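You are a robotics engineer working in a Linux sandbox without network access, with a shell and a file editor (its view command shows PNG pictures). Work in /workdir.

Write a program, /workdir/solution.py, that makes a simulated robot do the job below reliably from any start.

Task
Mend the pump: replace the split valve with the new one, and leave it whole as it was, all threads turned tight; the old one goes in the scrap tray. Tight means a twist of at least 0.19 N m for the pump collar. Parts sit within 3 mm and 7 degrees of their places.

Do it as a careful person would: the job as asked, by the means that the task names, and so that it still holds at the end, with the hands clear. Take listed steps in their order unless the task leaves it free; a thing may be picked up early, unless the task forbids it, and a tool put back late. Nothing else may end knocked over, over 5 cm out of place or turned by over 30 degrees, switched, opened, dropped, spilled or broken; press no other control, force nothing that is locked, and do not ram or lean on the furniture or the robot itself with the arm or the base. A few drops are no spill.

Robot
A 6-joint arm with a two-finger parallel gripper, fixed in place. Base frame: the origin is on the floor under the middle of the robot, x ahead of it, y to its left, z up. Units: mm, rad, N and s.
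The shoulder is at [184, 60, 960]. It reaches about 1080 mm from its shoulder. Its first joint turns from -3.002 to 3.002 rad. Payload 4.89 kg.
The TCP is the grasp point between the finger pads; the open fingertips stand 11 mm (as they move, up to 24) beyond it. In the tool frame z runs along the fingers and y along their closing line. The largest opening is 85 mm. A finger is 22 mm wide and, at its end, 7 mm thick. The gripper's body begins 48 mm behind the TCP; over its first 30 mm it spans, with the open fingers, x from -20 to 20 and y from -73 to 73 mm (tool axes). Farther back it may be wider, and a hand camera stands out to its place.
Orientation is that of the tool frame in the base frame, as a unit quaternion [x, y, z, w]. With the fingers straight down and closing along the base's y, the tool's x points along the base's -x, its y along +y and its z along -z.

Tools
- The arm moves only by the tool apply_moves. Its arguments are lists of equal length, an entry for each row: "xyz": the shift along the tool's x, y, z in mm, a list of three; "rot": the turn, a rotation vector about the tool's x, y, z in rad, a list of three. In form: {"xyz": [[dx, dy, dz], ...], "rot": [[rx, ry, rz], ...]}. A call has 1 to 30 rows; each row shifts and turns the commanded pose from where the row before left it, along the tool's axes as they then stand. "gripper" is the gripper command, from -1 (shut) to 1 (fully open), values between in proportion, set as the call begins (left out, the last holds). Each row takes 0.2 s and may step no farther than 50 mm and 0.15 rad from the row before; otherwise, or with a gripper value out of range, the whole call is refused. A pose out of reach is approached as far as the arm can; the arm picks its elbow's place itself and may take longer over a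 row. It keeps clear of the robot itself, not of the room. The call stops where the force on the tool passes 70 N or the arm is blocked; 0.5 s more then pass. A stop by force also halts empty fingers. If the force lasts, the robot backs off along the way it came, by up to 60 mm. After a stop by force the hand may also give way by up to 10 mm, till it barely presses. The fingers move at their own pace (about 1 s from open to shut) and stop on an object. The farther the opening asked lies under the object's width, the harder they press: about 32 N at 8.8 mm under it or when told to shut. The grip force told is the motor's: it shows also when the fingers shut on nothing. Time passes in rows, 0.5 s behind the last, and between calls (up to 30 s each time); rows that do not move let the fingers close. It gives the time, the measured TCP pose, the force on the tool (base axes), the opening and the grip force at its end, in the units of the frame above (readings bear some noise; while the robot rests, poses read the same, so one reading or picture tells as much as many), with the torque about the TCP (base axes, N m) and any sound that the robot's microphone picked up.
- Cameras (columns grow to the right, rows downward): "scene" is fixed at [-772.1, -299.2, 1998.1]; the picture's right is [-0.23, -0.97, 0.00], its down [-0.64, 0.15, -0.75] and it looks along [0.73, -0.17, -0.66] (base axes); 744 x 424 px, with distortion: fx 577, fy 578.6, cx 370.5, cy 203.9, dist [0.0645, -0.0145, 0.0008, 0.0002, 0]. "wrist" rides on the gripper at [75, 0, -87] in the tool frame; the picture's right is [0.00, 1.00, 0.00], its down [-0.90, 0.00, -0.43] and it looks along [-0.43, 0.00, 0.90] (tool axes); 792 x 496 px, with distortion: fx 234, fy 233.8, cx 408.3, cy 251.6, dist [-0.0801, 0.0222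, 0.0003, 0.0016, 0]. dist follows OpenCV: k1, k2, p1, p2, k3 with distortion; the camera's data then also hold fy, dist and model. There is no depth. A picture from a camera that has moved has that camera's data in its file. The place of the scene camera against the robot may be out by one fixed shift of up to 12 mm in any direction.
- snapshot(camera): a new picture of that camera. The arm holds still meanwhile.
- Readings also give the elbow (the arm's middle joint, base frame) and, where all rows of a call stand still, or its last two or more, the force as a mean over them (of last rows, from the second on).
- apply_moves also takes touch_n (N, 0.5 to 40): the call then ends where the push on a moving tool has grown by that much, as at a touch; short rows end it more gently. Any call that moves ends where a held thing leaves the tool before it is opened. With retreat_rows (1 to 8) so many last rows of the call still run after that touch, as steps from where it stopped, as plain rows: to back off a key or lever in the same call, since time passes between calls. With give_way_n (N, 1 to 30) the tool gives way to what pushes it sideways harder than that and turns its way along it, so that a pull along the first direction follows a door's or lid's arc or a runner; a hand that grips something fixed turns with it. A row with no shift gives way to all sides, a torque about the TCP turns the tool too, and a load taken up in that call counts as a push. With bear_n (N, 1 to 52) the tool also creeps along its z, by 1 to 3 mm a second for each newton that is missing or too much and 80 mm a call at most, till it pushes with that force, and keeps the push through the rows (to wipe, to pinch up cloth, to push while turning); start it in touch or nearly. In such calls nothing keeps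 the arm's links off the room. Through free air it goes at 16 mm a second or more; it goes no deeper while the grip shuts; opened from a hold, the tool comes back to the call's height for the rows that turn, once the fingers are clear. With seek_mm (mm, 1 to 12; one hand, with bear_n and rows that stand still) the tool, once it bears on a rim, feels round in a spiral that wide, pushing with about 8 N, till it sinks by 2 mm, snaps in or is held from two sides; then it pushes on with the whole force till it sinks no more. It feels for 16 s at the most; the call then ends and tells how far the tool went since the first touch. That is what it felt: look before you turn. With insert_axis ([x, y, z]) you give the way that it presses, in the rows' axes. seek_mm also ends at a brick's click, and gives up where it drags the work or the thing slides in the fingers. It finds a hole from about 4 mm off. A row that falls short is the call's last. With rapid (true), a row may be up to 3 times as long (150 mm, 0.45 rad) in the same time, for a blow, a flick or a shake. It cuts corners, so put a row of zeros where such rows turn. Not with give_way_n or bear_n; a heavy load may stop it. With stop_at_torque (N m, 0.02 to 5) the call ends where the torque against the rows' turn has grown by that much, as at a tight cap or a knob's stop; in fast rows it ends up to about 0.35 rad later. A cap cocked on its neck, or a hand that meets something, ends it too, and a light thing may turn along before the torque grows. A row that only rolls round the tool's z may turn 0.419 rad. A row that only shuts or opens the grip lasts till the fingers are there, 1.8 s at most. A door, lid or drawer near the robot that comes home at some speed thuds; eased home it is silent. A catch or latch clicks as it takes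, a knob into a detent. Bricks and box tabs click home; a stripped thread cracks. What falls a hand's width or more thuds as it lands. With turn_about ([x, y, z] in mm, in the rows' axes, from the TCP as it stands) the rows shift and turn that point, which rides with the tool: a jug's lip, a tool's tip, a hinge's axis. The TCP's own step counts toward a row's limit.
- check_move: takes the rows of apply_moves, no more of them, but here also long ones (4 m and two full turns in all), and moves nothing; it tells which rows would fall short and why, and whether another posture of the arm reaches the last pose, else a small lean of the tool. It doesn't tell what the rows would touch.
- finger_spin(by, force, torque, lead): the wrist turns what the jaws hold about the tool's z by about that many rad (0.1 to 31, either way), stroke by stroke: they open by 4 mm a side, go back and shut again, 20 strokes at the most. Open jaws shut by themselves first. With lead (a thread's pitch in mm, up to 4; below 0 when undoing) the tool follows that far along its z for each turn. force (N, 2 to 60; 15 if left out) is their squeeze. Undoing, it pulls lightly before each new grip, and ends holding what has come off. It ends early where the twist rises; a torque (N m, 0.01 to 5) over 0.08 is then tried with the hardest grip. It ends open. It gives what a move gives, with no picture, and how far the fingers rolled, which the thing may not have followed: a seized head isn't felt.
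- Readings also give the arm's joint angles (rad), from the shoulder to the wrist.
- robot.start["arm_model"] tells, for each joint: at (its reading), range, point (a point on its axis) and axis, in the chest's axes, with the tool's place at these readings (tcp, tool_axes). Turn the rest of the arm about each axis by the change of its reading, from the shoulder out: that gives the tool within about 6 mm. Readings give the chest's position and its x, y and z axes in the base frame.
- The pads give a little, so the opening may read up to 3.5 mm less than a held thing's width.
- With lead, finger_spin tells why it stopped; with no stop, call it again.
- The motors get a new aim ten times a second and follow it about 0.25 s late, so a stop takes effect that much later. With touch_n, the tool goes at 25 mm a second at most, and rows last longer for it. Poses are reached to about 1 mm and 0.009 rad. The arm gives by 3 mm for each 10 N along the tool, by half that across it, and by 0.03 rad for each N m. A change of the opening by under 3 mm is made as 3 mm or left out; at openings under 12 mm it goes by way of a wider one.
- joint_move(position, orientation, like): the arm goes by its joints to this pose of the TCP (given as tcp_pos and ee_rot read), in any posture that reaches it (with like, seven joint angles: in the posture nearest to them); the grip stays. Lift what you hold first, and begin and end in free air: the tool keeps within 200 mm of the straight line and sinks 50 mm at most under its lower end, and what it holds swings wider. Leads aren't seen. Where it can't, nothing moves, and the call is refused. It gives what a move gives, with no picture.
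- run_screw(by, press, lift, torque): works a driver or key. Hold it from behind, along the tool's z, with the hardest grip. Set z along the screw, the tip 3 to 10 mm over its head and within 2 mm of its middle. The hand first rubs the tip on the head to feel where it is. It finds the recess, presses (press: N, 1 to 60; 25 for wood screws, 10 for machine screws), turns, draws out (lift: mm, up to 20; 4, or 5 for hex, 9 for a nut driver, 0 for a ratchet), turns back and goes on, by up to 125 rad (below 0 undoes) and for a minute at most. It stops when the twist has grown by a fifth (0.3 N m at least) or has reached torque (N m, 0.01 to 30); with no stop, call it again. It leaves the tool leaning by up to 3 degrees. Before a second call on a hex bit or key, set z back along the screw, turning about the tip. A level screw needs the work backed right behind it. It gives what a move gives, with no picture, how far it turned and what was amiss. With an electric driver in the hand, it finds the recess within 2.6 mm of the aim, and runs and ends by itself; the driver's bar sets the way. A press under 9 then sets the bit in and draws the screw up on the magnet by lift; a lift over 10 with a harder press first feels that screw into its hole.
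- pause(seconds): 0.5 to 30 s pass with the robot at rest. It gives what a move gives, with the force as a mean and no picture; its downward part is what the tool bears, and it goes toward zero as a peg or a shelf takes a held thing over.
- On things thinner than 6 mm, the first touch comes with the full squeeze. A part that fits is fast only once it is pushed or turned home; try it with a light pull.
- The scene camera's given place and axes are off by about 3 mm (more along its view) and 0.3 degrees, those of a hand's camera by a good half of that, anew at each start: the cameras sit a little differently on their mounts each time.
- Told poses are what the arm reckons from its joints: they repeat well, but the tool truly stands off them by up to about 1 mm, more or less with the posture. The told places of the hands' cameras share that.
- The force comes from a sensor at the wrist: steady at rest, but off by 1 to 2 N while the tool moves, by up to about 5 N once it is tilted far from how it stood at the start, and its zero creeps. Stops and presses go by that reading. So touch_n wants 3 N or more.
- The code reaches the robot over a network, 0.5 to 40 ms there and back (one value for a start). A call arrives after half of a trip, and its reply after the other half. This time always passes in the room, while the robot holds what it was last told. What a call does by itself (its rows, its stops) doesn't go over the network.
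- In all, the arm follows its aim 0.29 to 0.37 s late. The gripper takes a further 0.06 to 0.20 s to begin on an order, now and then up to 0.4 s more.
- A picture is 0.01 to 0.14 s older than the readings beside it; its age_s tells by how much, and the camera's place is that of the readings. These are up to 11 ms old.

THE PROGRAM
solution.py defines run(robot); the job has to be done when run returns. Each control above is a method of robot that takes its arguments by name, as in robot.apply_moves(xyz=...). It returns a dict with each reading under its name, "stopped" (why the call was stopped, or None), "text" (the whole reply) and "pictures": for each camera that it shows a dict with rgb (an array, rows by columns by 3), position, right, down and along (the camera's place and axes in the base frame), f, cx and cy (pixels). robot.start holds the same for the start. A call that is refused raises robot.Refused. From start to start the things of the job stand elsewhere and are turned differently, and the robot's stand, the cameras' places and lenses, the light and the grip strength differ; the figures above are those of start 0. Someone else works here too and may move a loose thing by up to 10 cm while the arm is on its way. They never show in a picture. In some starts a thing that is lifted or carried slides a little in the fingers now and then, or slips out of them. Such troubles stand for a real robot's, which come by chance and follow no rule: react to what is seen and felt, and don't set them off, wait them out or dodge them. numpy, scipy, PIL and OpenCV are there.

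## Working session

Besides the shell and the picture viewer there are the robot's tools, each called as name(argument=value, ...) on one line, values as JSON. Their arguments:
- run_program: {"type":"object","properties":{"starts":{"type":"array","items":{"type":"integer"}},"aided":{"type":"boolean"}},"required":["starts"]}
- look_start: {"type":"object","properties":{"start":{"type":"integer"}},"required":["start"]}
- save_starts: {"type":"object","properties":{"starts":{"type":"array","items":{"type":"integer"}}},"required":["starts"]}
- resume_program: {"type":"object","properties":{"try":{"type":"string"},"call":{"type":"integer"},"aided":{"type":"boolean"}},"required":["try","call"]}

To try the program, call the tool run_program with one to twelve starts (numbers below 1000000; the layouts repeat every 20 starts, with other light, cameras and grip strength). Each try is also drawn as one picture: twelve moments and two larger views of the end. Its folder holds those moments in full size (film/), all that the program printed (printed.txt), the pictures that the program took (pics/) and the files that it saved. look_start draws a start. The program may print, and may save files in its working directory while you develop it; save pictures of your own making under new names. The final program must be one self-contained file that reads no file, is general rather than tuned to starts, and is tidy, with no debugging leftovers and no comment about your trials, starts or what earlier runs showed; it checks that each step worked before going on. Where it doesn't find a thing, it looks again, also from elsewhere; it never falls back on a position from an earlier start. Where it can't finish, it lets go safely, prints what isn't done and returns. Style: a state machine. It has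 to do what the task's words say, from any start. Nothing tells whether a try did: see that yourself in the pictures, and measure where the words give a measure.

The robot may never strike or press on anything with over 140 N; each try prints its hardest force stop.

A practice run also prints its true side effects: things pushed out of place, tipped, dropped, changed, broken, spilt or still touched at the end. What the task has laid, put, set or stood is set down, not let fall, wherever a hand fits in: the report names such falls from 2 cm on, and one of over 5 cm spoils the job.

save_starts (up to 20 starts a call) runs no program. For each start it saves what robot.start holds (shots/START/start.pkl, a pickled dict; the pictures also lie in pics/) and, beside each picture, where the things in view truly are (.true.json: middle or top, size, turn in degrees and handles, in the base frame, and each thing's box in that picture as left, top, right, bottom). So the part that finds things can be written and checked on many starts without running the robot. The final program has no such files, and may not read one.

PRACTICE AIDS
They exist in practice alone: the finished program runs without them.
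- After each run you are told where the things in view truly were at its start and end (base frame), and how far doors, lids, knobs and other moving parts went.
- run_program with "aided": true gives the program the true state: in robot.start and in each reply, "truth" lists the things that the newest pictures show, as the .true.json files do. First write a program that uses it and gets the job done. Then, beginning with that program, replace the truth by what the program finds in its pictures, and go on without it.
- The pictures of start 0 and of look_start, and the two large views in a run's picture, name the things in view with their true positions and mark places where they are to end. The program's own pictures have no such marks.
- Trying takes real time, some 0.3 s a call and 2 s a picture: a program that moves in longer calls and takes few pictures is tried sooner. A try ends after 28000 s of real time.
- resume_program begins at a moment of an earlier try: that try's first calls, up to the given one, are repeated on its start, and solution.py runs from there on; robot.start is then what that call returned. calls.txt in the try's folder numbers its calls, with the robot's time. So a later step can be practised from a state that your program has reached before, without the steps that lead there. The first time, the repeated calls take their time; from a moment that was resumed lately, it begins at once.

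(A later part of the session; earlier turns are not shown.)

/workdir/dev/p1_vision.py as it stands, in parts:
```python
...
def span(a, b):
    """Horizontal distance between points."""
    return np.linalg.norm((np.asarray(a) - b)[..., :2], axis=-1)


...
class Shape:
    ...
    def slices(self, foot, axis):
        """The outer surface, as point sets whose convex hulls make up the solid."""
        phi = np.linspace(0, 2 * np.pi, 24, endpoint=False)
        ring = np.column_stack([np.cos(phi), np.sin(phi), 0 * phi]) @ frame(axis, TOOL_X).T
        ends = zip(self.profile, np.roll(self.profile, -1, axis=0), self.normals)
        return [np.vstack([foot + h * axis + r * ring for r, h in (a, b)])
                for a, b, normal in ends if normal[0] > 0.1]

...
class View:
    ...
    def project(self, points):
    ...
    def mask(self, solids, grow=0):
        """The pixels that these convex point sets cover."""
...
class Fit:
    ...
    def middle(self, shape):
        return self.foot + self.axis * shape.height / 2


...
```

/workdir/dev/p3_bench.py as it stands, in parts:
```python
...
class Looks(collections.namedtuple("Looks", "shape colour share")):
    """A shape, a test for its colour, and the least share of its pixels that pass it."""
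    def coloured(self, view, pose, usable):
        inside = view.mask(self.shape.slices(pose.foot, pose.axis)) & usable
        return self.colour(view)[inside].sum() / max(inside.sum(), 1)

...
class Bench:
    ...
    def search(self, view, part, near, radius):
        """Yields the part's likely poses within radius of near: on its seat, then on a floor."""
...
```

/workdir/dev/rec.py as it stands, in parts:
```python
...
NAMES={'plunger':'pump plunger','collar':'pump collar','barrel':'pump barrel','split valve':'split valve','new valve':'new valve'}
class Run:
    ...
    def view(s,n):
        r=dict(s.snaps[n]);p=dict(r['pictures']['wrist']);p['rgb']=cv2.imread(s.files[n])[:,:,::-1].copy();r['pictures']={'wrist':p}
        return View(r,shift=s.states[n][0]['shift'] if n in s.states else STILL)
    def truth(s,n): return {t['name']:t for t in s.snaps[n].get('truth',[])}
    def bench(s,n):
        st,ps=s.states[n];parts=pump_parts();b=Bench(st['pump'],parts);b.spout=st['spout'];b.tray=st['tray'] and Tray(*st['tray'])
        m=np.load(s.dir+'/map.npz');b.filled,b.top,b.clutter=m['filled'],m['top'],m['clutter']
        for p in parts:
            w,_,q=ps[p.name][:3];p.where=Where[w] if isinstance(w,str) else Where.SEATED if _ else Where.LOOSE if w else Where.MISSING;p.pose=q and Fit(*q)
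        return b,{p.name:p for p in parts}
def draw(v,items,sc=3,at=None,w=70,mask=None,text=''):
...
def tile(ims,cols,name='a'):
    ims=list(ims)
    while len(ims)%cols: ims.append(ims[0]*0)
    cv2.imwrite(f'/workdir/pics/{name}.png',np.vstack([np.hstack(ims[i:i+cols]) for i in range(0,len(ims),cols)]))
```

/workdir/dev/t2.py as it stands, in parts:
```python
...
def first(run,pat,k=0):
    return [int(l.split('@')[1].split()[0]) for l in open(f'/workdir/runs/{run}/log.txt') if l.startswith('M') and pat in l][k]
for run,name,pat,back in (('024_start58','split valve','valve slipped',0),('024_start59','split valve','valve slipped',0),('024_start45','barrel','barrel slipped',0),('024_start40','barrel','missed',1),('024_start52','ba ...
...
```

run_program(starts=[60,61,62,63,64,65,66,67,68,69], aided=true)

```text
start 60: the program ran to its end; ended at 856 s after 262 calls; force stops 0; side effects: spump collar on the floor; picture: runs/029_start60/film.png
truly, at the start (base frame, mm): new valve middle [757.0, -648.0, 757.0], turned -104.0 degrees; pump barrel middle [520.0, -645.0, 869.0], turned 180.0 degrees; pump plunger middle [520.0, -645.0, 904.0], turned 180.0 degrees; pump collar middle [520.0, -645.0, 838.0], turned 180.0 degrees; plunger top middle [520.0, -645.0, 939.0], turned 180.0 degrees; spump scrap top [203.0, -638.0, 744.0], turned -164.0 degrees; scrap tray middle [203.0, -638.0, 755.0], turned -164.0 degrees
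truly, at the end (base frame, mm): pump barrel middle [520.0, -645.0, 869.0], turned -180.0 degrees; pump plunger middle [344.0, -753.0, 773.0], turned 165.0 degrees; plunger top middle [344.0, -753.0, 808.0], turned 165.0 degrees; spump scrap top [203.0, -638.0, 744.0], turned -164.0 degrees; scrap tray middle [203.0, -638.0, 755.0], turned -164.0 degrees
Trying to unscrew the collar: the collar slipped out of the fingers.
Trying to unscrew the collar: the collar is not in sight.
Trying to unscrew the collar: the collar is not in sight.
Trying to unscrew the collar: the collar is not in sight.
Trying to unscrew the collar: the collar is not in sight.
Trying to unscrew the collar: the collar is not in sight.
Trying to unscrew the collar: the collar is not in sight.
Trying to unscrew the collar: the collar is not in sight.
Trying to unscrew the collar: the collar is not in sight.
Not done: unscrew the collar; lift the barrel off; put the split valve in the scrap tray; fit the new valve; put the barrel back; put the collar back; tighten the collar; put the plunger back; check the finished work.
calls 262 clock 856.3

start 61: the program ran to its end; ended at 1755 s after 604 calls; force stops 0; side effects: none; picture: runs/029_start61/film.png
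truly, at the start (base frame, mm): new valve middle [632.0, -470.0, 757.0], turned -155.0 degrees; pump barrel middle [570.0, -595.0, 869.0], turned 180.0 degrees; pump plunger middle [570.0, -595.0, 904.0], turned 180.0 degrees; pump collar middle [570.0, -595.0, 838.0], turned 180.0 degrees; plunger top middle [570.0, -595.0, 939.0], turned 180.0 degrees; spump scrap top [399.0, -704.0, 744.0], turned -171.0 degrees
truly, at the end (base frame, mm): new valve middle [632.0, -470.0, 757.0], turned -155.0 degrees; pump barrel middle [480.0, -637.0, 774.0], turned -29.0 degrees; pump plunger middle [264.0, -579.0, 773.0], turned 149.0 degrees; pump collar middle [378.0, -567.0, 749.0], turned 150.0 degrees; plunger top middle [264.0, -579.0, 808.0], turned 149.0 degrees; split valve middle [570.0, -595.0, 842.0], turned 180.0 degrees; spump scrap top [456.0, -685.0, 744.0], turned -146.0 degrees; scrap tray middle [456.0, -685.0, 755.0], turned -146.0 degrees; plunger rest middle [840.0, -665.0, 754.0], turned 180.0 degrees; sauce pump leaflet middle [777.0, -913.0, 873.0], turned -175.0 degrees
Trying to unscrew the collar: the collar slipped out of the fingers.
Trying to unscrew the collar: something is in the way of the collar.
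Trying to lift the barrel off: the barrel slipped out of the fingers.
Trying to lift the barrel off: the barrel is not where it was.
Trying to lift the barrel off: the barrel is not where it was.
Trying to lift the barrel off: the barrel is not where it was.
Trying to lift the barrel off: something is in the hand's way.
Trying to lift the barrel off: something is in the hand's way.
Trying to lift the barrel off: something is in the hand's way.
Trying to lift the barrel off: the barrel is not where it was.
Trying to lift the barrel off: something is in the hand's way.
Not done: lift the barrel off; put the split valve in the scrap tray; fit the new valve; put the barrel back; put the collar back; tighten the collar; put the plunger back; check the finished work.
calls 604 clock 1754.8

start 62: the program ran to its end; ended at 1406 s after 382 calls; force stops 0; side effects: spump barrel on the floor; picture: runs/029_start62/film.png
truly, at the start (base frame, mm): new valve middle [671.0, -433.0, 757.0], turned 38.0 degrees; pump barrel middle [570.0, -495.0, 869.0], turned 180.0 degrees; pump plunger middle [570.0, -495.0, 904.0], turned 180.0 degrees; pump collar middle [570.0, -495.0, 838.0], turned 180.0 degrees; plunger top middle [570.0, -495.0, 939.0], turned 180.0 degrees; spump scrap top [395.0, -472.0, 744.0], turned -179.0 degrees
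truly, at the end (base frame, mm): new valve middle [671.0, -433.0, 757.0], turned 38.0 degrees; pump barrel middle [926.0, 332.0, 17.0], turned -131.0 degrees; pump collar middle [314.0, -626.0, 749.0], turned 154.0 degrees; split valve middle [570.0, -495.0, 842.0], turned -180.0 degrees; spump scrap top [395.0, -472.0, 744.0], turned -179.0 degrees; plunger rest middle [840.0, -565.0, 754.0], turned 180.0 degrees; sauce pump leaflet middle [855.0, -748.0, 873.0], turned -174.0 degrees
Trying to lift the barrel off: the barrel slipped out of the fingers.
Trying to lift the barrel off: the barrel is not in sight.
Trying to lift the barrel off: the barrel is not in sight.
Trying to lift the barrel off: the barrel is not in sight.
Trying to lift the barrel off: the barrel is not in sight.
Trying to lift the barrel off: the barrel is not in sight.
Trying to lift the barrel off: the barrel is not in sight.
Trying to lift the barrel off: the barrel is not in sight.
Trying to lift the barrel off: the barrel is not in sight.
Not done: lift the barrel off; put the split valve in the scrap tray; fit the new valve; put the barrel back; put the collar back; tighten the collar; put the plunger back; check the finished work.
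calls 382 clock 1405.7

start 63: the program ran to its end; ended at 1091 s after 480 calls; force stops 0; side effects: none; picture: runs/029_start63/film.png
truly, at the start (base frame, mm): pump barrel middle [647.0, -407.0, 869.0], turned -135.0 degrees; pump plunger middle [647.0, -407.0, 904.0], turned -135.0 degrees; pump collar middle [647.0, -407.0, 838.0], turned -135.0 degrees; plunger top middle [647.0, -407.0, 939.0], turned -135.0 degrees; spump scrap top [562.0, -726.0, 744.0], turned -105.0 degrees
truly, at the end (base frame, mm): pump barrel middle [647.0, -407.0, 869.0], turned -134.0 degrees; pump plunger middle [648.0, -407.0, 904.0], turned -135.0 degrees; pump collar middle [647.0, -407.0, 838.0], turned 147.0 degrees; plunger top middle [648.0, -407.0, 939.0], turned -135.0 degrees; split valve middle [560.0, -726.0, 754.0], turned -60.0 degrees; spump scrap top [562.0, -726.0, 744.0], turned -105.0 degrees; plunger rest middle [887.0, -265.0, 754.0], turned -135.0 degrees; scrap tray middle [562.0, -726.0, 755.0], turned -105.0 degrees
Trying to put the split valve in the scrap tray: the split valve slipped out of the fingers.
Trying to put the split valve in the scrap tray: the split valve is not where it was.
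Trying to put the split valve in the scrap tray: the split valve is not in sight.
Trying to put the split valve in the scrap tray: the split valve is not in sight.
Trying to put the barrel back: the barrel slipped out of the fingers.
Trying to put the barrel back: the barrel slipped out of the fingers.
Trying to put the collar back: the collar slipped out of the fingers.
Trying to put the collar back: the collar slipped out of the fingers.
The pump is mended and the split valve is in the scrap tray.
calls 480 clock 1090.5

start 64: the program ran to its end; ended at 883 s after 402 calls; force stops 0; side effects: none; picture: runs/029_start64/film.png
truly, at the start (base frame, mm): new valve middle [610.0, -703.0, 757.0], turned 109.0 degrees; pump barrel middle [520.0, -595.0, 869.0], turned 180.0 degrees; pump plunger middle [520.0, -595.0, 904.0], turned 180.0 degrees; pump collar middle [520.0, -595.0, 838.0], turned 180.0 degrees; plunger top middle [520.0, -595.0, 939.0], turned 180.0 degrees; spump scrap top [318.0, -680.0, 744.0], turned -172.0 degrees
truly, at the end (base frame, mm): new valve middle [610.0, -703.0, 757.0], turned 109.0 degrees; pump barrel middle [325.0, -523.0, 772.0], turned 165.0 degrees; pump plunger middle [139.0, -664.0, 773.0], turned 150.0 degrees; pump collar middle [160.0, -787.0, 749.0], turned 155.0 degrees; split valve middle [506.0, -715.0, 750.0], turned 96.0 degrees; plunger rest middle [790.0, -665.0, 754.0], turned 180.0 degrees; sauce pump leaflet middle [811.0, -939.0, 873.0], turned 175.0 degrees
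Trying to put the split valve in the scrap tray: the split valve slipped out of the fingers.
Trying to put the split valve in the scrap tray: the split valve is not in sight.
Trying to put the split valve in the scrap tray: the split valve is not in sight.
Trying to put the split valve in the scrap tray: the split valve is not in sight.
Trying to put the split valve in the scrap tray: the split valve is not in sight.
Trying to put the split valve in the scrap tray: something is in the hand's way.
Trying to put the split valve in the scrap tray: the split valve is not in sight.
Trying to put the split valve in the scrap tray: the split valve is not in sight.
Trying to put the split valve in the scrap tray: the split valve is not in sight.
Not done: put the split valve in the scrap tray; fit the new valve; put the barrel back; put the collar back; tighten the collar; put the plunger back; check the finished work.
calls 402 clock 882.9

start 65: the program ran to its end; ended at 742 s after 322 calls; force stops 0; side effects: none; picture: runs/029_start65/film.png
truly, at the start (base frame, mm): new valve middle [624.0, -404.0, 757.0], turned 139.0 degrees; pump barrel middle [620.0, -595.0, 869.0], turned 180.0 degrees; pump plunger middle [620.0, -595.0, 904.0], turned 180.0 degrees; pump collar middle [620.0, -595.0, 838.0], turned 180.0 degrees; plunger top middle [620.0, -595.0, 939.0], turned 180.0 degrees; spump scrap top [390.0, -798.0, 744.0], turned 179.0 degrees
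truly, at the end (base frame, mm): pump barrel middle [620.0, -595.0, 869.0], turned -38.0 degrees; pump plunger middle [620.0, -596.0, 904.0], turned 39.0 degrees; pump collar middle [620.0, -595.0, 838.0], turned -137.0 degrees; plunger top middle [620.0, -596.0, 939.0], turned 39.0 degrees; split valve middle [388.0, -799.0, 761.0], turned 165.0 degrees; spump scrap top [390.0, -798.0, 744.0], turned 179.0 degrees; plunger rest middle [890.0, -665.0, 754.0], turned 180.0 degrees; sauce pump leaflet middle [827.0, -883.0, 873.0], turned 160.0 degrees; scrap tray middle [390.0, -798.0, 755.0], turned 179.0 degrees
Trying to take the plunger out: the plunger slipped out of the fingers.
Trying to unscrew the collar: the collar slipped out of the fingers.
Trying to lift the barrel off: the barrel slipped out of the fingers.
The pump is mended and the split valve is in the scrap tray.
calls 322 clock 742.1

start 66: the program ran to its end; ended at 786 s after 345 calls; force stops 0; side effects: none; picture: runs/029_start66/film.png
truly, at the start (base frame, mm): new valve middle [549.0, 545.0, 757.0], turned -102.0 degrees; pump barrel middle [545.0, 370.0, 869.0], turned -90.0 degrees; pump plunger middle [545.0, 370.0, 904.0], turned -90.0 degrees; pump collar middle [545.0, 370.0, 838.0], turned -90.0 degrees; plunger top middle [545.0, 370.0, 939.0], turned -90.0 degrees; spump scrap top [650.0, 30.0, 744.0], turned -59.0 degrees
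truly, at the end (base frame, mm): pump barrel middle [545.0, 370.0, 869.0], turned -63.0 degrees; pump plunger middle [545.0, 370.0, 904.0], turned -159.0 degrees; pump collar middle [545.0, 370.0, 838.0], turned -78.0 degrees; plunger top middle [545.0, 370.0, 939.0], turned -159.0 degrees; split valve middle [650.0, 31.0, 761.0], turned -105.0 degrees; spump scrap top [650.0, 30.0, 744.0], turned -59.0 degrees; plunger rest middle [615.0, 640.0, 754.0], turned -90.0 degrees
Trying to take the plunger out: the plunger slipped out of the fingers.
Trying to take the plunger out: the plunger slipped out of the fingers.
Trying to fit the new valve: the new valve slipped out of the fingers.
Trying to fit the new valve: the new valve is not where it was.
Trying to put the barrel back: the barrel slipped out of the fingers.
The pump is mended and the split valve is in the scrap tray.
calls 345 clock 785.9

start 67: the program ran to its end; ended at 818 s after 332 calls; force stops 0; side effects: none; picture: runs/029_start67/film.png
truly, at the start (base frame, mm): new valve middle [743.0, -543.0, 757.0], turned 129.0 degrees; pump barrel middle [570.0, -545.0, 869.0], turned 180.0 degrees; pump plunger middle [570.0, -545.0, 904.0], turned 180.0 degrees; pump collar middle [570.0, -545.0, 838.0], turned 180.0 degrees; plunger top middle [570.0, -545.0, 939.0], turned 180.0 degrees; spump scrap top [339.0, -684.0, 744.0], turned 175.0 degrees
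truly, at the end (base frame, mm): new valve middle [743.0, -543.0, 757.0], turned 129.0 degrees; pump barrel middle [532.0, -634.0, 772.0], turned 150.0 degrees; pump plunger middle [362.0, -529.0, 773.0], turned 165.0 degrees; pump collar middle [234.0, -533.0, 749.0], turned -18.0 degrees; plunger top middle [362.0, -529.0, 808.0], turned 165.0 degrees; split valve middle [570.0, -545.0, 842.0], turned 180.0 degrees; spump scrap top [339.0, -684.0, 744.0], turned 175.0 degrees; scrap tray middle [339.0, -684.0, 755.0], turned 175.0 degrees; plunger rest middle [840.0, -615.0, 754.0], turned 180.0 degrees; sauce pump leaflet middle [901.0, -842.0, 873.0], turned -166.0 degrees
Trying to unscrew the collar: the collar slipped out of the fingers.
Trying to lift the barrel off: the barrel slipped out of the fingers.
Trying to lift the barrel off: something is in the way of the barrel.
Trying to lift the barrel off: something is in the way of the barrel.
Trying to lift the barrel off: something is in the hand's way.
Trying to lift the barrel off: something is in the hand's way.
Trying to lift the barrel off: something is in the hand's way.
Trying to lift the barrel off: something is in the hand's way.
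Trying to lift the barrel off: something is in the hand's way.
Trying to lift the barrel off: something is in the hand's way.
Not done: lift the barrel off; put the split valve in the scrap tray; fit the new valve; put the barrel back; put the collar back; tighten the collar; put the plunger back; check the finished work.
calls 332 clock 818.2

start 68: the program ran to its end; ended at 843 s after 343 calls; force stops 2, the hardest at 76 N; side effects: none; picture: runs/029_start68/film.png
truly, at the start (base frame, mm): new valve middle [770.0, -453.0, 757.0], turned 24.0 degrees; pump barrel middle [520.0, -495.0, 869.0], turned 180.0 degrees; pump plunger middle [520.0, -495.0, 904.0], turned 180.0 degrees; pump collar middle [520.0, -495.0, 838.0], turned 180.0 degrees; plunger top middle [520.0, -495.0, 939.0], turned 180.0 degrees; spump scrap top [222.0, -586.0, 744.0], turned -160.0 degrees
truly, at the end (base frame, mm): pump barrel middle [520.0, -495.0, 869.0], turned 149.0 degrees; pump plunger middle [519.0, -495.0, 904.0], turned 9.0 degrees; pump collar middle [520.0, -495.0, 838.0], turned -178.0 degrees; plunger top middle [519.0, -495.0, 939.0], turned 8.0 degrees; split valve middle [222.0, -584.0, 754.0], turned 75.0 degrees; spump scrap top [222.0, -586.0, 744.0], turned -160.0 degrees; plunger rest middle [790.0, -565.0, 754.0], turned 180.0 degrees; scrap tray middle [222.0, -586.0, 755.0], turned -160.0 degrees
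Trying to take the plunger out: the plunger slipped out of the fingers.
Trying to lift the barrel off: the barrel slipped out of the fingers.
Trying to lift the barrel off: the barrel is not where it was.
Trying to lift the barrel off: the arm was stopped: stopped in row 3: the force on the tool passed its limit at 76 N (the readings are from after the stop); the commanded pose is now the measured one.
Trying to lift the barrel off: the arm was stopped: stopped in row 4: the force on the tool passed its limit at 70 N (the readings are from after the stop); the commanded pose is now the measured one.
Trying to put the split valve in the scrap tray: the split valve slipped out of the fingers.
Trying to fit the new valve: the new valve is not where it was.
The pump is mended and the split valve is in the scrap tray.
calls 343 clock 843.2

start 69: the program ran to its end; ended at 725 s after 325 calls; force stops 0; side effects: none; picture: runs/029_start69/film.png
truly, at the start (base frame, mm): new valve middle [582.0, -372.0, 757.0], turned -95.0 degrees; pump barrel middle [520.0, -545.0, 869.0], turned 180.0 degrees; pump plunger middle [520.0, -545.0, 904.0], turned 180.0 degrees; pump collar middle [520.0, -545.0, 838.0], turned 180.0 degrees; plunger top middle [520.0, -545.0, 939.0], turned 180.0 degrees; spump scrap top [306.0, -493.0, 744.0], turned 151.0 degrees; scrap tray middle [306.0, -493.0, 755.0], turned 151.0 degrees
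truly, at the end (base frame, mm): pump barrel middle [520.0, -545.0, 869.0], turned -69.0 degrees; pump plunger middle [520.0, -545.0, 904.0], turned -122.0 degrees; pump collar middle [520.0, -545.0, 838.0], turned -34.0 degrees; plunger top middle [520.0, -545.0, 939.0], turned -122.0 degrees; split valve middle [305.0, -492.0, 761.0], turned 135.0 degrees; spump scrap top [306.0, -493.0, 744.0], turned 151.0 degrees; scrap tray middle [306.0, -493.0, 755.0], turned 151.0 degrees; plunger rest middle [790.0, -615.0, 754.0], turned 180.0 degrees; sauce pump leaflet middle [779.0, -801.0, 873.0], turned 167.0 degrees
Trying to take the plunger out: the plunger slipped out of the fingers.
Trying to unscrew the collar: the collar slipped out of the fingers.
Trying to lift the barrel off: the barrel slipped out of the fingers.
The pump is mended and the split valve is in the scrap tray.
calls 325 clock 724.6
```

```bash
cd /workdir/dev; grep -B7 -A2 -m1 "passed its limit" ../runs/029_start68/log.txt | cut -c1-170; echo; grep -E '^(M|V rearr)' ../runs/029_start68/log.txt | cut -c1-110 | sed -n 3,16p; grep "passed its limit" ../runs/029_start68/log.txt | grep -v ^M | cut -c1-120; for s in 61 67; do echo == $s; grep -A900 "DROP barrel" ../runs/029_start$s/log.txt | grep -E '^(M|V rearr)' | cut -c1-90 | head -16; done
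```

```text
V tray (215.9 -580.4 740.1) [222.0, -586.0, 744.0]
V confirm @145 plunger OK (403.0 -666.1 740.1) ax(0.00 -0.00 1.00) sc1.63 su0.87 col0.52 err(-1.9 0.9 0.1) truetilt 0 0.1s
V search @145 barrel OK (447.5 -543.1 740.1) ax(0.00 0.00 1.00) sc1.29 su0.82 col0.96 err(-14.5 -46.1 -84.9) truetilt 0 0.7s
V rearrange 62.2 0.0 upright 0.7s
V rearr push (475 -515 775) (426 -565 775) 0.8s
 146 t393 apply 1 {'gripper': -1.0} (462.1 -496.6 939.5) j0.60 F(0 0 0) Tz0.01 op0.0 29.2
 147 t398 apply 21  (476.4 -515.1 939.0) j-1.80 F(-0 0 -0) Tz0.01 op0.0 29.3
 148 t399 apply 3  (475.9 -516.4 907.6) j-1.80 F(0 0 3) Tz0.02 op2.0 1.6 stopped in row 3: the force on the tool passed its limit at 76 N (the readings are from after the
M BARREL_OFF @148 the arm was stopped: stopped in row 3: the force on the tool passed its limit at 76 N (the readings are from after the stop); the commanded pose is now 
 149 t403 apply 18 {'touch_n': 15} (475.9 -516.3 990.5) j-1.80 F(0 0 -1) Tz0.01 op0.0 0.0

V rearrange 13.0 -0.5 lying 0.8s
V rearrange 1.7 -0.78 upright 2.2s
M DROP barrel (405.4 -491.7 935.7)
M BARREL_OFF @127 the barrel slipped out of the fingers
V rearrange 62.1 0.0 upright 0.6s
M BARREL_OFF @138 the barrel is not where it was
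V rearrange 62.2 0.0 upright 0.7s
V rearr push (475 -515 775) (426 -565 775) 0.8s
M BARREL_OFF @148 the arm was stopped: stopped in row 3: the force on the tool passed its limit at 76 N (the r
M BARREL_OFF @160 the arm was stopped: stopped in row 4: the force on the tool passed its limit at 70 N (the r
M DROP split valve (290.2 -580.0 910.1)
M SCRAP_VALVE @202 the split valve slipped out of the fingers
M VALVE_IN @238 the new valve is not where it was
 148 t399 apply 3  (475.9 -516.4 907.6) j-1.80 F(0 0 3) Tz0.02 op2.0 1.6 stopped in row 3: the force on the tool passed 
 160 t441 apply 4  (470.9 -471.5 913.4) j-1.20 F(0 0 1) Tz0.02 op0.0 0.1 stopped in row 4: the force on the tool passed 
== 61
M DROP barrel (355.9 -688.8 934.8)
M BARREL_OFF @151 the barrel slipped out of the fingers
V rearrange 5.2 -0.61 upright 1.7s
M BARREL_OFF @180 the barrel is not where it was
V rearrange 45.5 0.0 lying 3.1s
V rearr push (383 -715 779) (444 -680 779) 0.9s
V rearrange 10.2 0.0 inverted 0.9s
M BARREL_OFF @221 the barrel is not where it was
V rearrange 70.0 0.0 lying 2.2s
V rearr push (470 -680 775) (538 -662 775) 0.8s
V rearrange 57.3 -0.1 lying 1.8s
V rearr push (481 -734 779) (481 -664 779) 0.9s
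V rearrange 57.4 -0.1 lying 1.9s
V rearr push (481 -733 779) (481 -663 779) 1.0s
V rearrange 67.5 -0.65 lying 1.4s
V rearr push (432 -666 779) (499 -685 779) 0.8s
== 67
M DROP barrel (492.2 -686.3 943.9)
M BARREL_OFF @119 the barrel slipped out of the fingers
V rearrange 58.7 0.0 upright 0.5s
M BARREL_OFF @132 something is in the way of the barrel
V rearrange 58.7 0.5 upright 0.6s
V rearr push (503 -670 775) (538 -609 775) 1.0s
V rearrange 58.7 0.0 upright 0.8s
M BARREL_OFF @159 something is in the way of the barrel
V rearrange 61.0 -0.65 upright 0.6s
V rearr push (560 -606 775) (510 -655 775) 0.8s
M BARREL_OFF @170 something is in the hand's way
V rearrange 60.8 -0.65 upright 0.7s
V rearr push (511 -668 775) (546 -607 775) 1.0s
V rearrange 60.8 -0.65 upright 0.8s
V rearr push (542 -595 775) (524 -663 775) 1.0s
V rearrange 61.0 -0.65 upright 0.8s
```

```bash
cd /workdir/dev; cat > t5.py <<'EOF'
from rec import *
ims=[]
def first(run,pat,k=0):
    return [int(l.split('@')[1].split()[0]) for l in open(f'/workdir/runs/{run}/log.txt') if l.startswith('M') and pat in l and '@' in l][k]
for run,name,pat in (('029_start68','barrel','barrel slipped'),('029_start61','barrel','barrel slipped'),('029_start67','barrel','barrel slipped'),('029_start64','split valve','valve slipped')):
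    R=Run(run); n0=first(run,pat); ns=[k for k in sorted(R.states) if k>n0 and 'centre' in R.truth(k).get(NAMES[name],{})]
    for part in (ns[:4],ns[len(ns)//8:][:6] if run[-2:]=='68' else ns[-8:]):
        n=min(part,key=lambda k:np.linalg.norm(R.view(k).project(np.array(R.truth(k)[NAMES[name]]['centre']))-[400,200]))
        t=R.truth(n)[NAMES[name]]; b,P=R.bench(n); v=R.view(n)
        print(run,n,t['centre'],t.get('tilt'),'r',round(span(t['centre'],b.pump)))
        ims.append(draw(v,[],sc=1.2,at=t['centre'],w=125,text=f'{run[-2:]} {n}'))
tile(ims,4)
EOF
python3 t5.py
```

```text
029_start68 134 [462.0, -497.0, 857.0] 0 r 58
029_start68 167 [476.0, -446.0, 857.0] 0 r 66
029_start61 158 [412.0, -691.0, 772.0] 117 r 185
029_start61 599 [480.0, -637.0, 774.0] 123 r 99
029_start67 136 [523.0, -637.0, 772.0] 0 r 103
029_start67 304 [532.0, -634.0, 772.0] 0 r 97
029_start64 89 [506.0, -715.0, 750.0] 90 r 121
029_start64 384 [506.0, -715.0, 750.0] 90 r 121
```

View /workdir/pics/a.png

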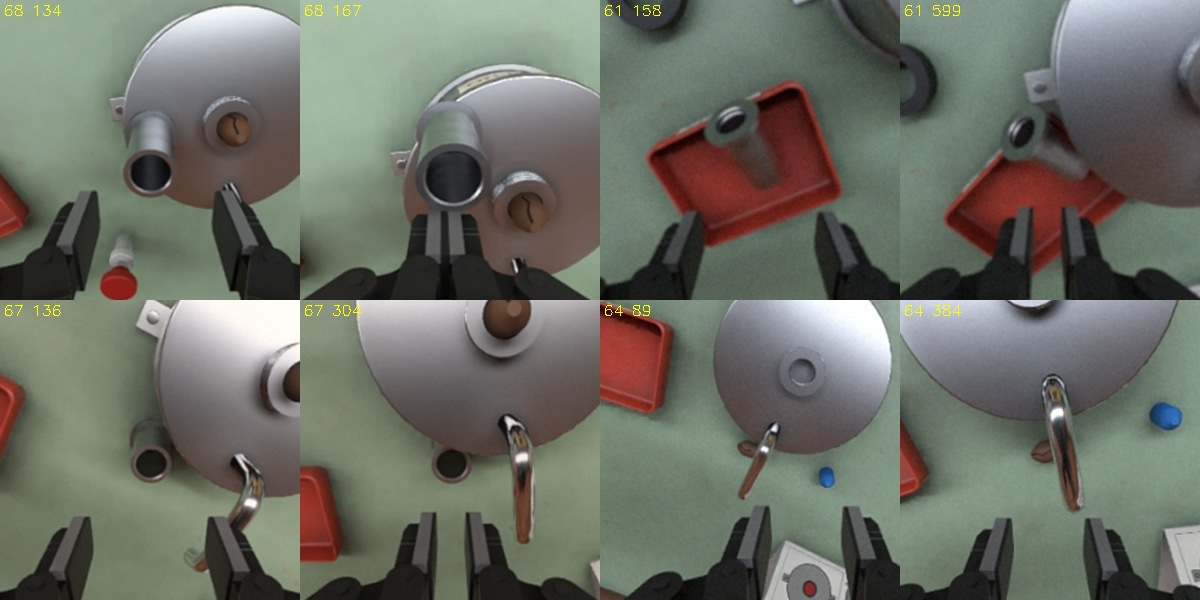

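```bash
cd /workdir/dev; grep -B4 -m2 "in the way of the barrel" ../runs/029_start67/log.txt | cut -c1-150; grep -B2 -m2 "hand's way" ../runs/029_start67/log.txt | cut -c1-150; cat > t5.py <<'EOF'
from rec import *
L=[]
old=Looks.matches
def m(s,v,f,u,least=1.0):
    sol=s.shape.slices(f.foot,f.axis); ring=v.mask(sol,grow=7)&~v.mask(sol,grow=2)&u
    L.append((f,s.coloured(v,f,u),v.table[ring].mean())); return False
Looks.matches=m
for run,name,ns in (('029_start68','barrel',(131,134,142,145)),('029_start64','split valve',(86,89,92,95,98,101,104))):
  R=Run(run)
  for n in sorted({min(R.states,key=lambda k:abs(k-n)) for n in ns}):
    b,P=R.bench(n); p=P[name]; t=R.truth(n).get(NAMES[name]); v=R.view(n); L.clear()
    if not t: print(n,'hidden'); continue
    list(b.search(v,p,np.array(t['centre']),100)); print(run,n,v.project(np.array(t['centre'])).round())
    seen=[]
    for f,col,tb in sorted(L,key=lambda e:-e[0].score*e[0].support*e[0].shown):
        e=np.linalg.norm(f.middle(p.shape)-t['centre'])
        if any(abs(e-s)<3 for s in seen) or len(seen)>1: continue
        seen.append(e); print(f'   err {e:.0f} ax {f.axis.round(1)} sc {f.score:.2f} su {f.support:.2f} vis {f.shown:.2f} col {col:.2f} table {tb:.2f}')
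EOF
python3 t5.py 2>/dev/null; cat t3.py | head -20
```

```text
 129 t327 apply 5 {'touch_n': 6} (522.5 -636.4 849.1) j-0.85 F(0 1 0) Tz0.01 op52.5 0.1
V confirm @130 barrel OK (522.2 -636.5 739.6) ax(0.00 0.00 1.00) sc1.70 su0.89 col0.68 err(-0.8 0.5 -0.4) truetilt 0 0.1s
 131 t328 apply 2  (522.5 -636.5 849.2) j-0.86 F(0 1 0) Tz0.00 op52.5 0.1
 132 t330 apply 12 {'touch_n': 6} (522.4 -636.3 845.1) j-0.86 F(0 0 1) Tz0.01 op52.5 0.1 stopped in row 3: touch
M BARREL_OFF @132 something is in the way of the barrel
--
 156 t390 apply 5 {'touch_n': 6} (531.5 -632.9 849.1) j-1.10 F(-0 1 0) Tz0.02 op51.9 0.1
V confirm @157 barrel OK (530.2 -634.6 739.6) ax(0.00 0.00 1.00) sc1.66 su0.90 col0.62 err(-1.8 -0.6 -0.4) truetilt 0 0.1s
 158 t391 apply 2  (529.8 -634.2 849.3) j-1.11 F(0 1 0) Tz0.00 op51.9 0.0
 159 t393 apply 12 {'touch_n': 6} (529.8 -634.7 845.2) j-1.11 F(0 0 2) Tz0.00 op51.9 0.0 stopped in row 3: touch
M BARREL_OFF @159 something is in the way of the barrel
 169 t417 apply 17  (559.2 -605.7 909.6) j-1.20 F(0 2 0) Tz0.00 op0.0 14.2
 170 t418 apply 14 {'touch_n': 6} (559.1 -605.8 891.9) j-1.20 F(-0 1 1) Tz0.02 op0.0 13.7 stopped in row 6: touch
M BARREL_OFF @170 something is in the hand's way
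--
 201 t496 apply 2  (560.0 -605.2 909.3) j-1.20 F(-1 1 0) Tz0.02 op0.0 21.5
 202 t497 apply 14 {'touch_n': 6} (560.0 -605.3 891.6) j-1.20 F(0 2 1) Tz0.02 op0.0 21.5 stopped in row 6: touch
M BARREL_OFF @202 something is in the hand's way
029_start68 131 [479. 293.]
   err 53 ax [ 0.  -1.  -0.1] sc 0.98 su 0.56 vis 0.97 col 0.97 table 0.29
   err 45 ax [-0.2  1.  -0.1] sc 0.94 su 0.56 vis 0.91 col 0.94 table 0.29
029_start68 134 [407. 241.]
   err 1 ax [0. 0. 1.] sc 1.29 su 0.75 vis 1.00 col 0.93 table 0.42
   err 97 ax [ 0.  0. -1.] sc 1.88 su 0.94 vis 0.30 col 0.97 table 0.95
029_start68 142 [465. 212.]
   err 0 ax [0. 0. 1.] sc 1.32 su 0.81 vis 0.98 col 0.91 table 0.00
   err 42 ax [ 0.5 -0.9 -0.1] sc 1.01 su 0.57 vis 0.94 col 1.00 table 0.26
029_start68 145 [410. 244.]
   err 0 ax [0. 0. 1.] sc 1.36 su 0.80 vis 1.00 col 0.93 table 0.43
   err 100 ax [ 0.  0. -1.] sc 1.91 su 0.91 vis 0.25 col 1.00 table 0.83
029_start64 86 [ 37. 246.]
   err 7 ax [1.  0.1 0. ] sc 2.36 su 0.98 vis 0.81 col 0.45 table 0.97
   err 3 ax [-1.  -0.1  0. ] sc 1.56 su 0.83 vis 0.85 col 0.40 table 0.98
029_start64 89 [362. 228.]
029_start64 91 [521. 194.]
   err 2 ax [-1.  -0.1  0. ] sc 2.04 su 1.00 vis 1.00 col 0.27 table 0.99
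   err 8 ax [0. 0. 1.] sc 1.47 su 0.83 vis 1.00 col 0.28 table 0.89
029_start64 95 [228. 119.]
   err 4 ax [-1.  -0.1  0. ] sc 2.19 su 0.95 vis 0.91 col 0.28 table 1.00
   err 9 ax [0. 0. 1.] sc 1.52 su 0.73 vis 0.74 col 0.16 table 0.76
029_start64 97 [663.   3.]
   err 8 ax [-1. -0.  0.] sc 1.46 su 0.95 vis 0.69 col 0.43 table 0.98
   err 5 ax [-0.9 -0.5  0. ] sc 1.61 su 0.91 vis 0.64 col 0.55 table 1.00
029_start64 100 [413. 211.]
029_start64 103 [632.  89.]
   err 1 ax [-1.  -0.1  0. ] sc 2.31 su 1.00 vis 1.00 col 0.39 table 0.99
   err 10 ax [1.  0.1 0. ] sc 1.68 su 0.78 vis 1.00 col 0.38 table 0.96
import glob,re,sys
for d in sorted(glob.glob('/workdir/runs/0*_start*')):
    if int(d.split('/')[-1][:3])<int(sys.argv[1]): continue
    try: L=open(d+'/log.txt').read().split('\n')
    except Exception: continue
    ev=[];drop=False
    for i,l in enumerate(L):
        if l.startswith('M DROP'): drop=True
        if 'slipped out' in l:
            if not drop:
                prev=[x for x in L[max(0,i-4):i] if 'left the tool' in x]
                ev.append('SLIP '+re.search(r'the (.*) slipped',l)[1]+' '+l.split()[1][-3:]+(' '+re.search(r'apply (\d+)',prev[0])[1]+'/'+re.search(r'row (\d+)',prev[0])[1] if prev else ''))
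            drop=False
        m=re.match(r'V grip @\d+ (.*) was \(.*?\) d \((.*?)\) dtilt \((.*?)\)',l)
        if m and any(float(x) for x in m[2].split()): ev.append(f'slide {m[1]} {m[2]} {m[3]}d')
    if ev: print(d.split('/')[-1],'; '.join(ev))
```

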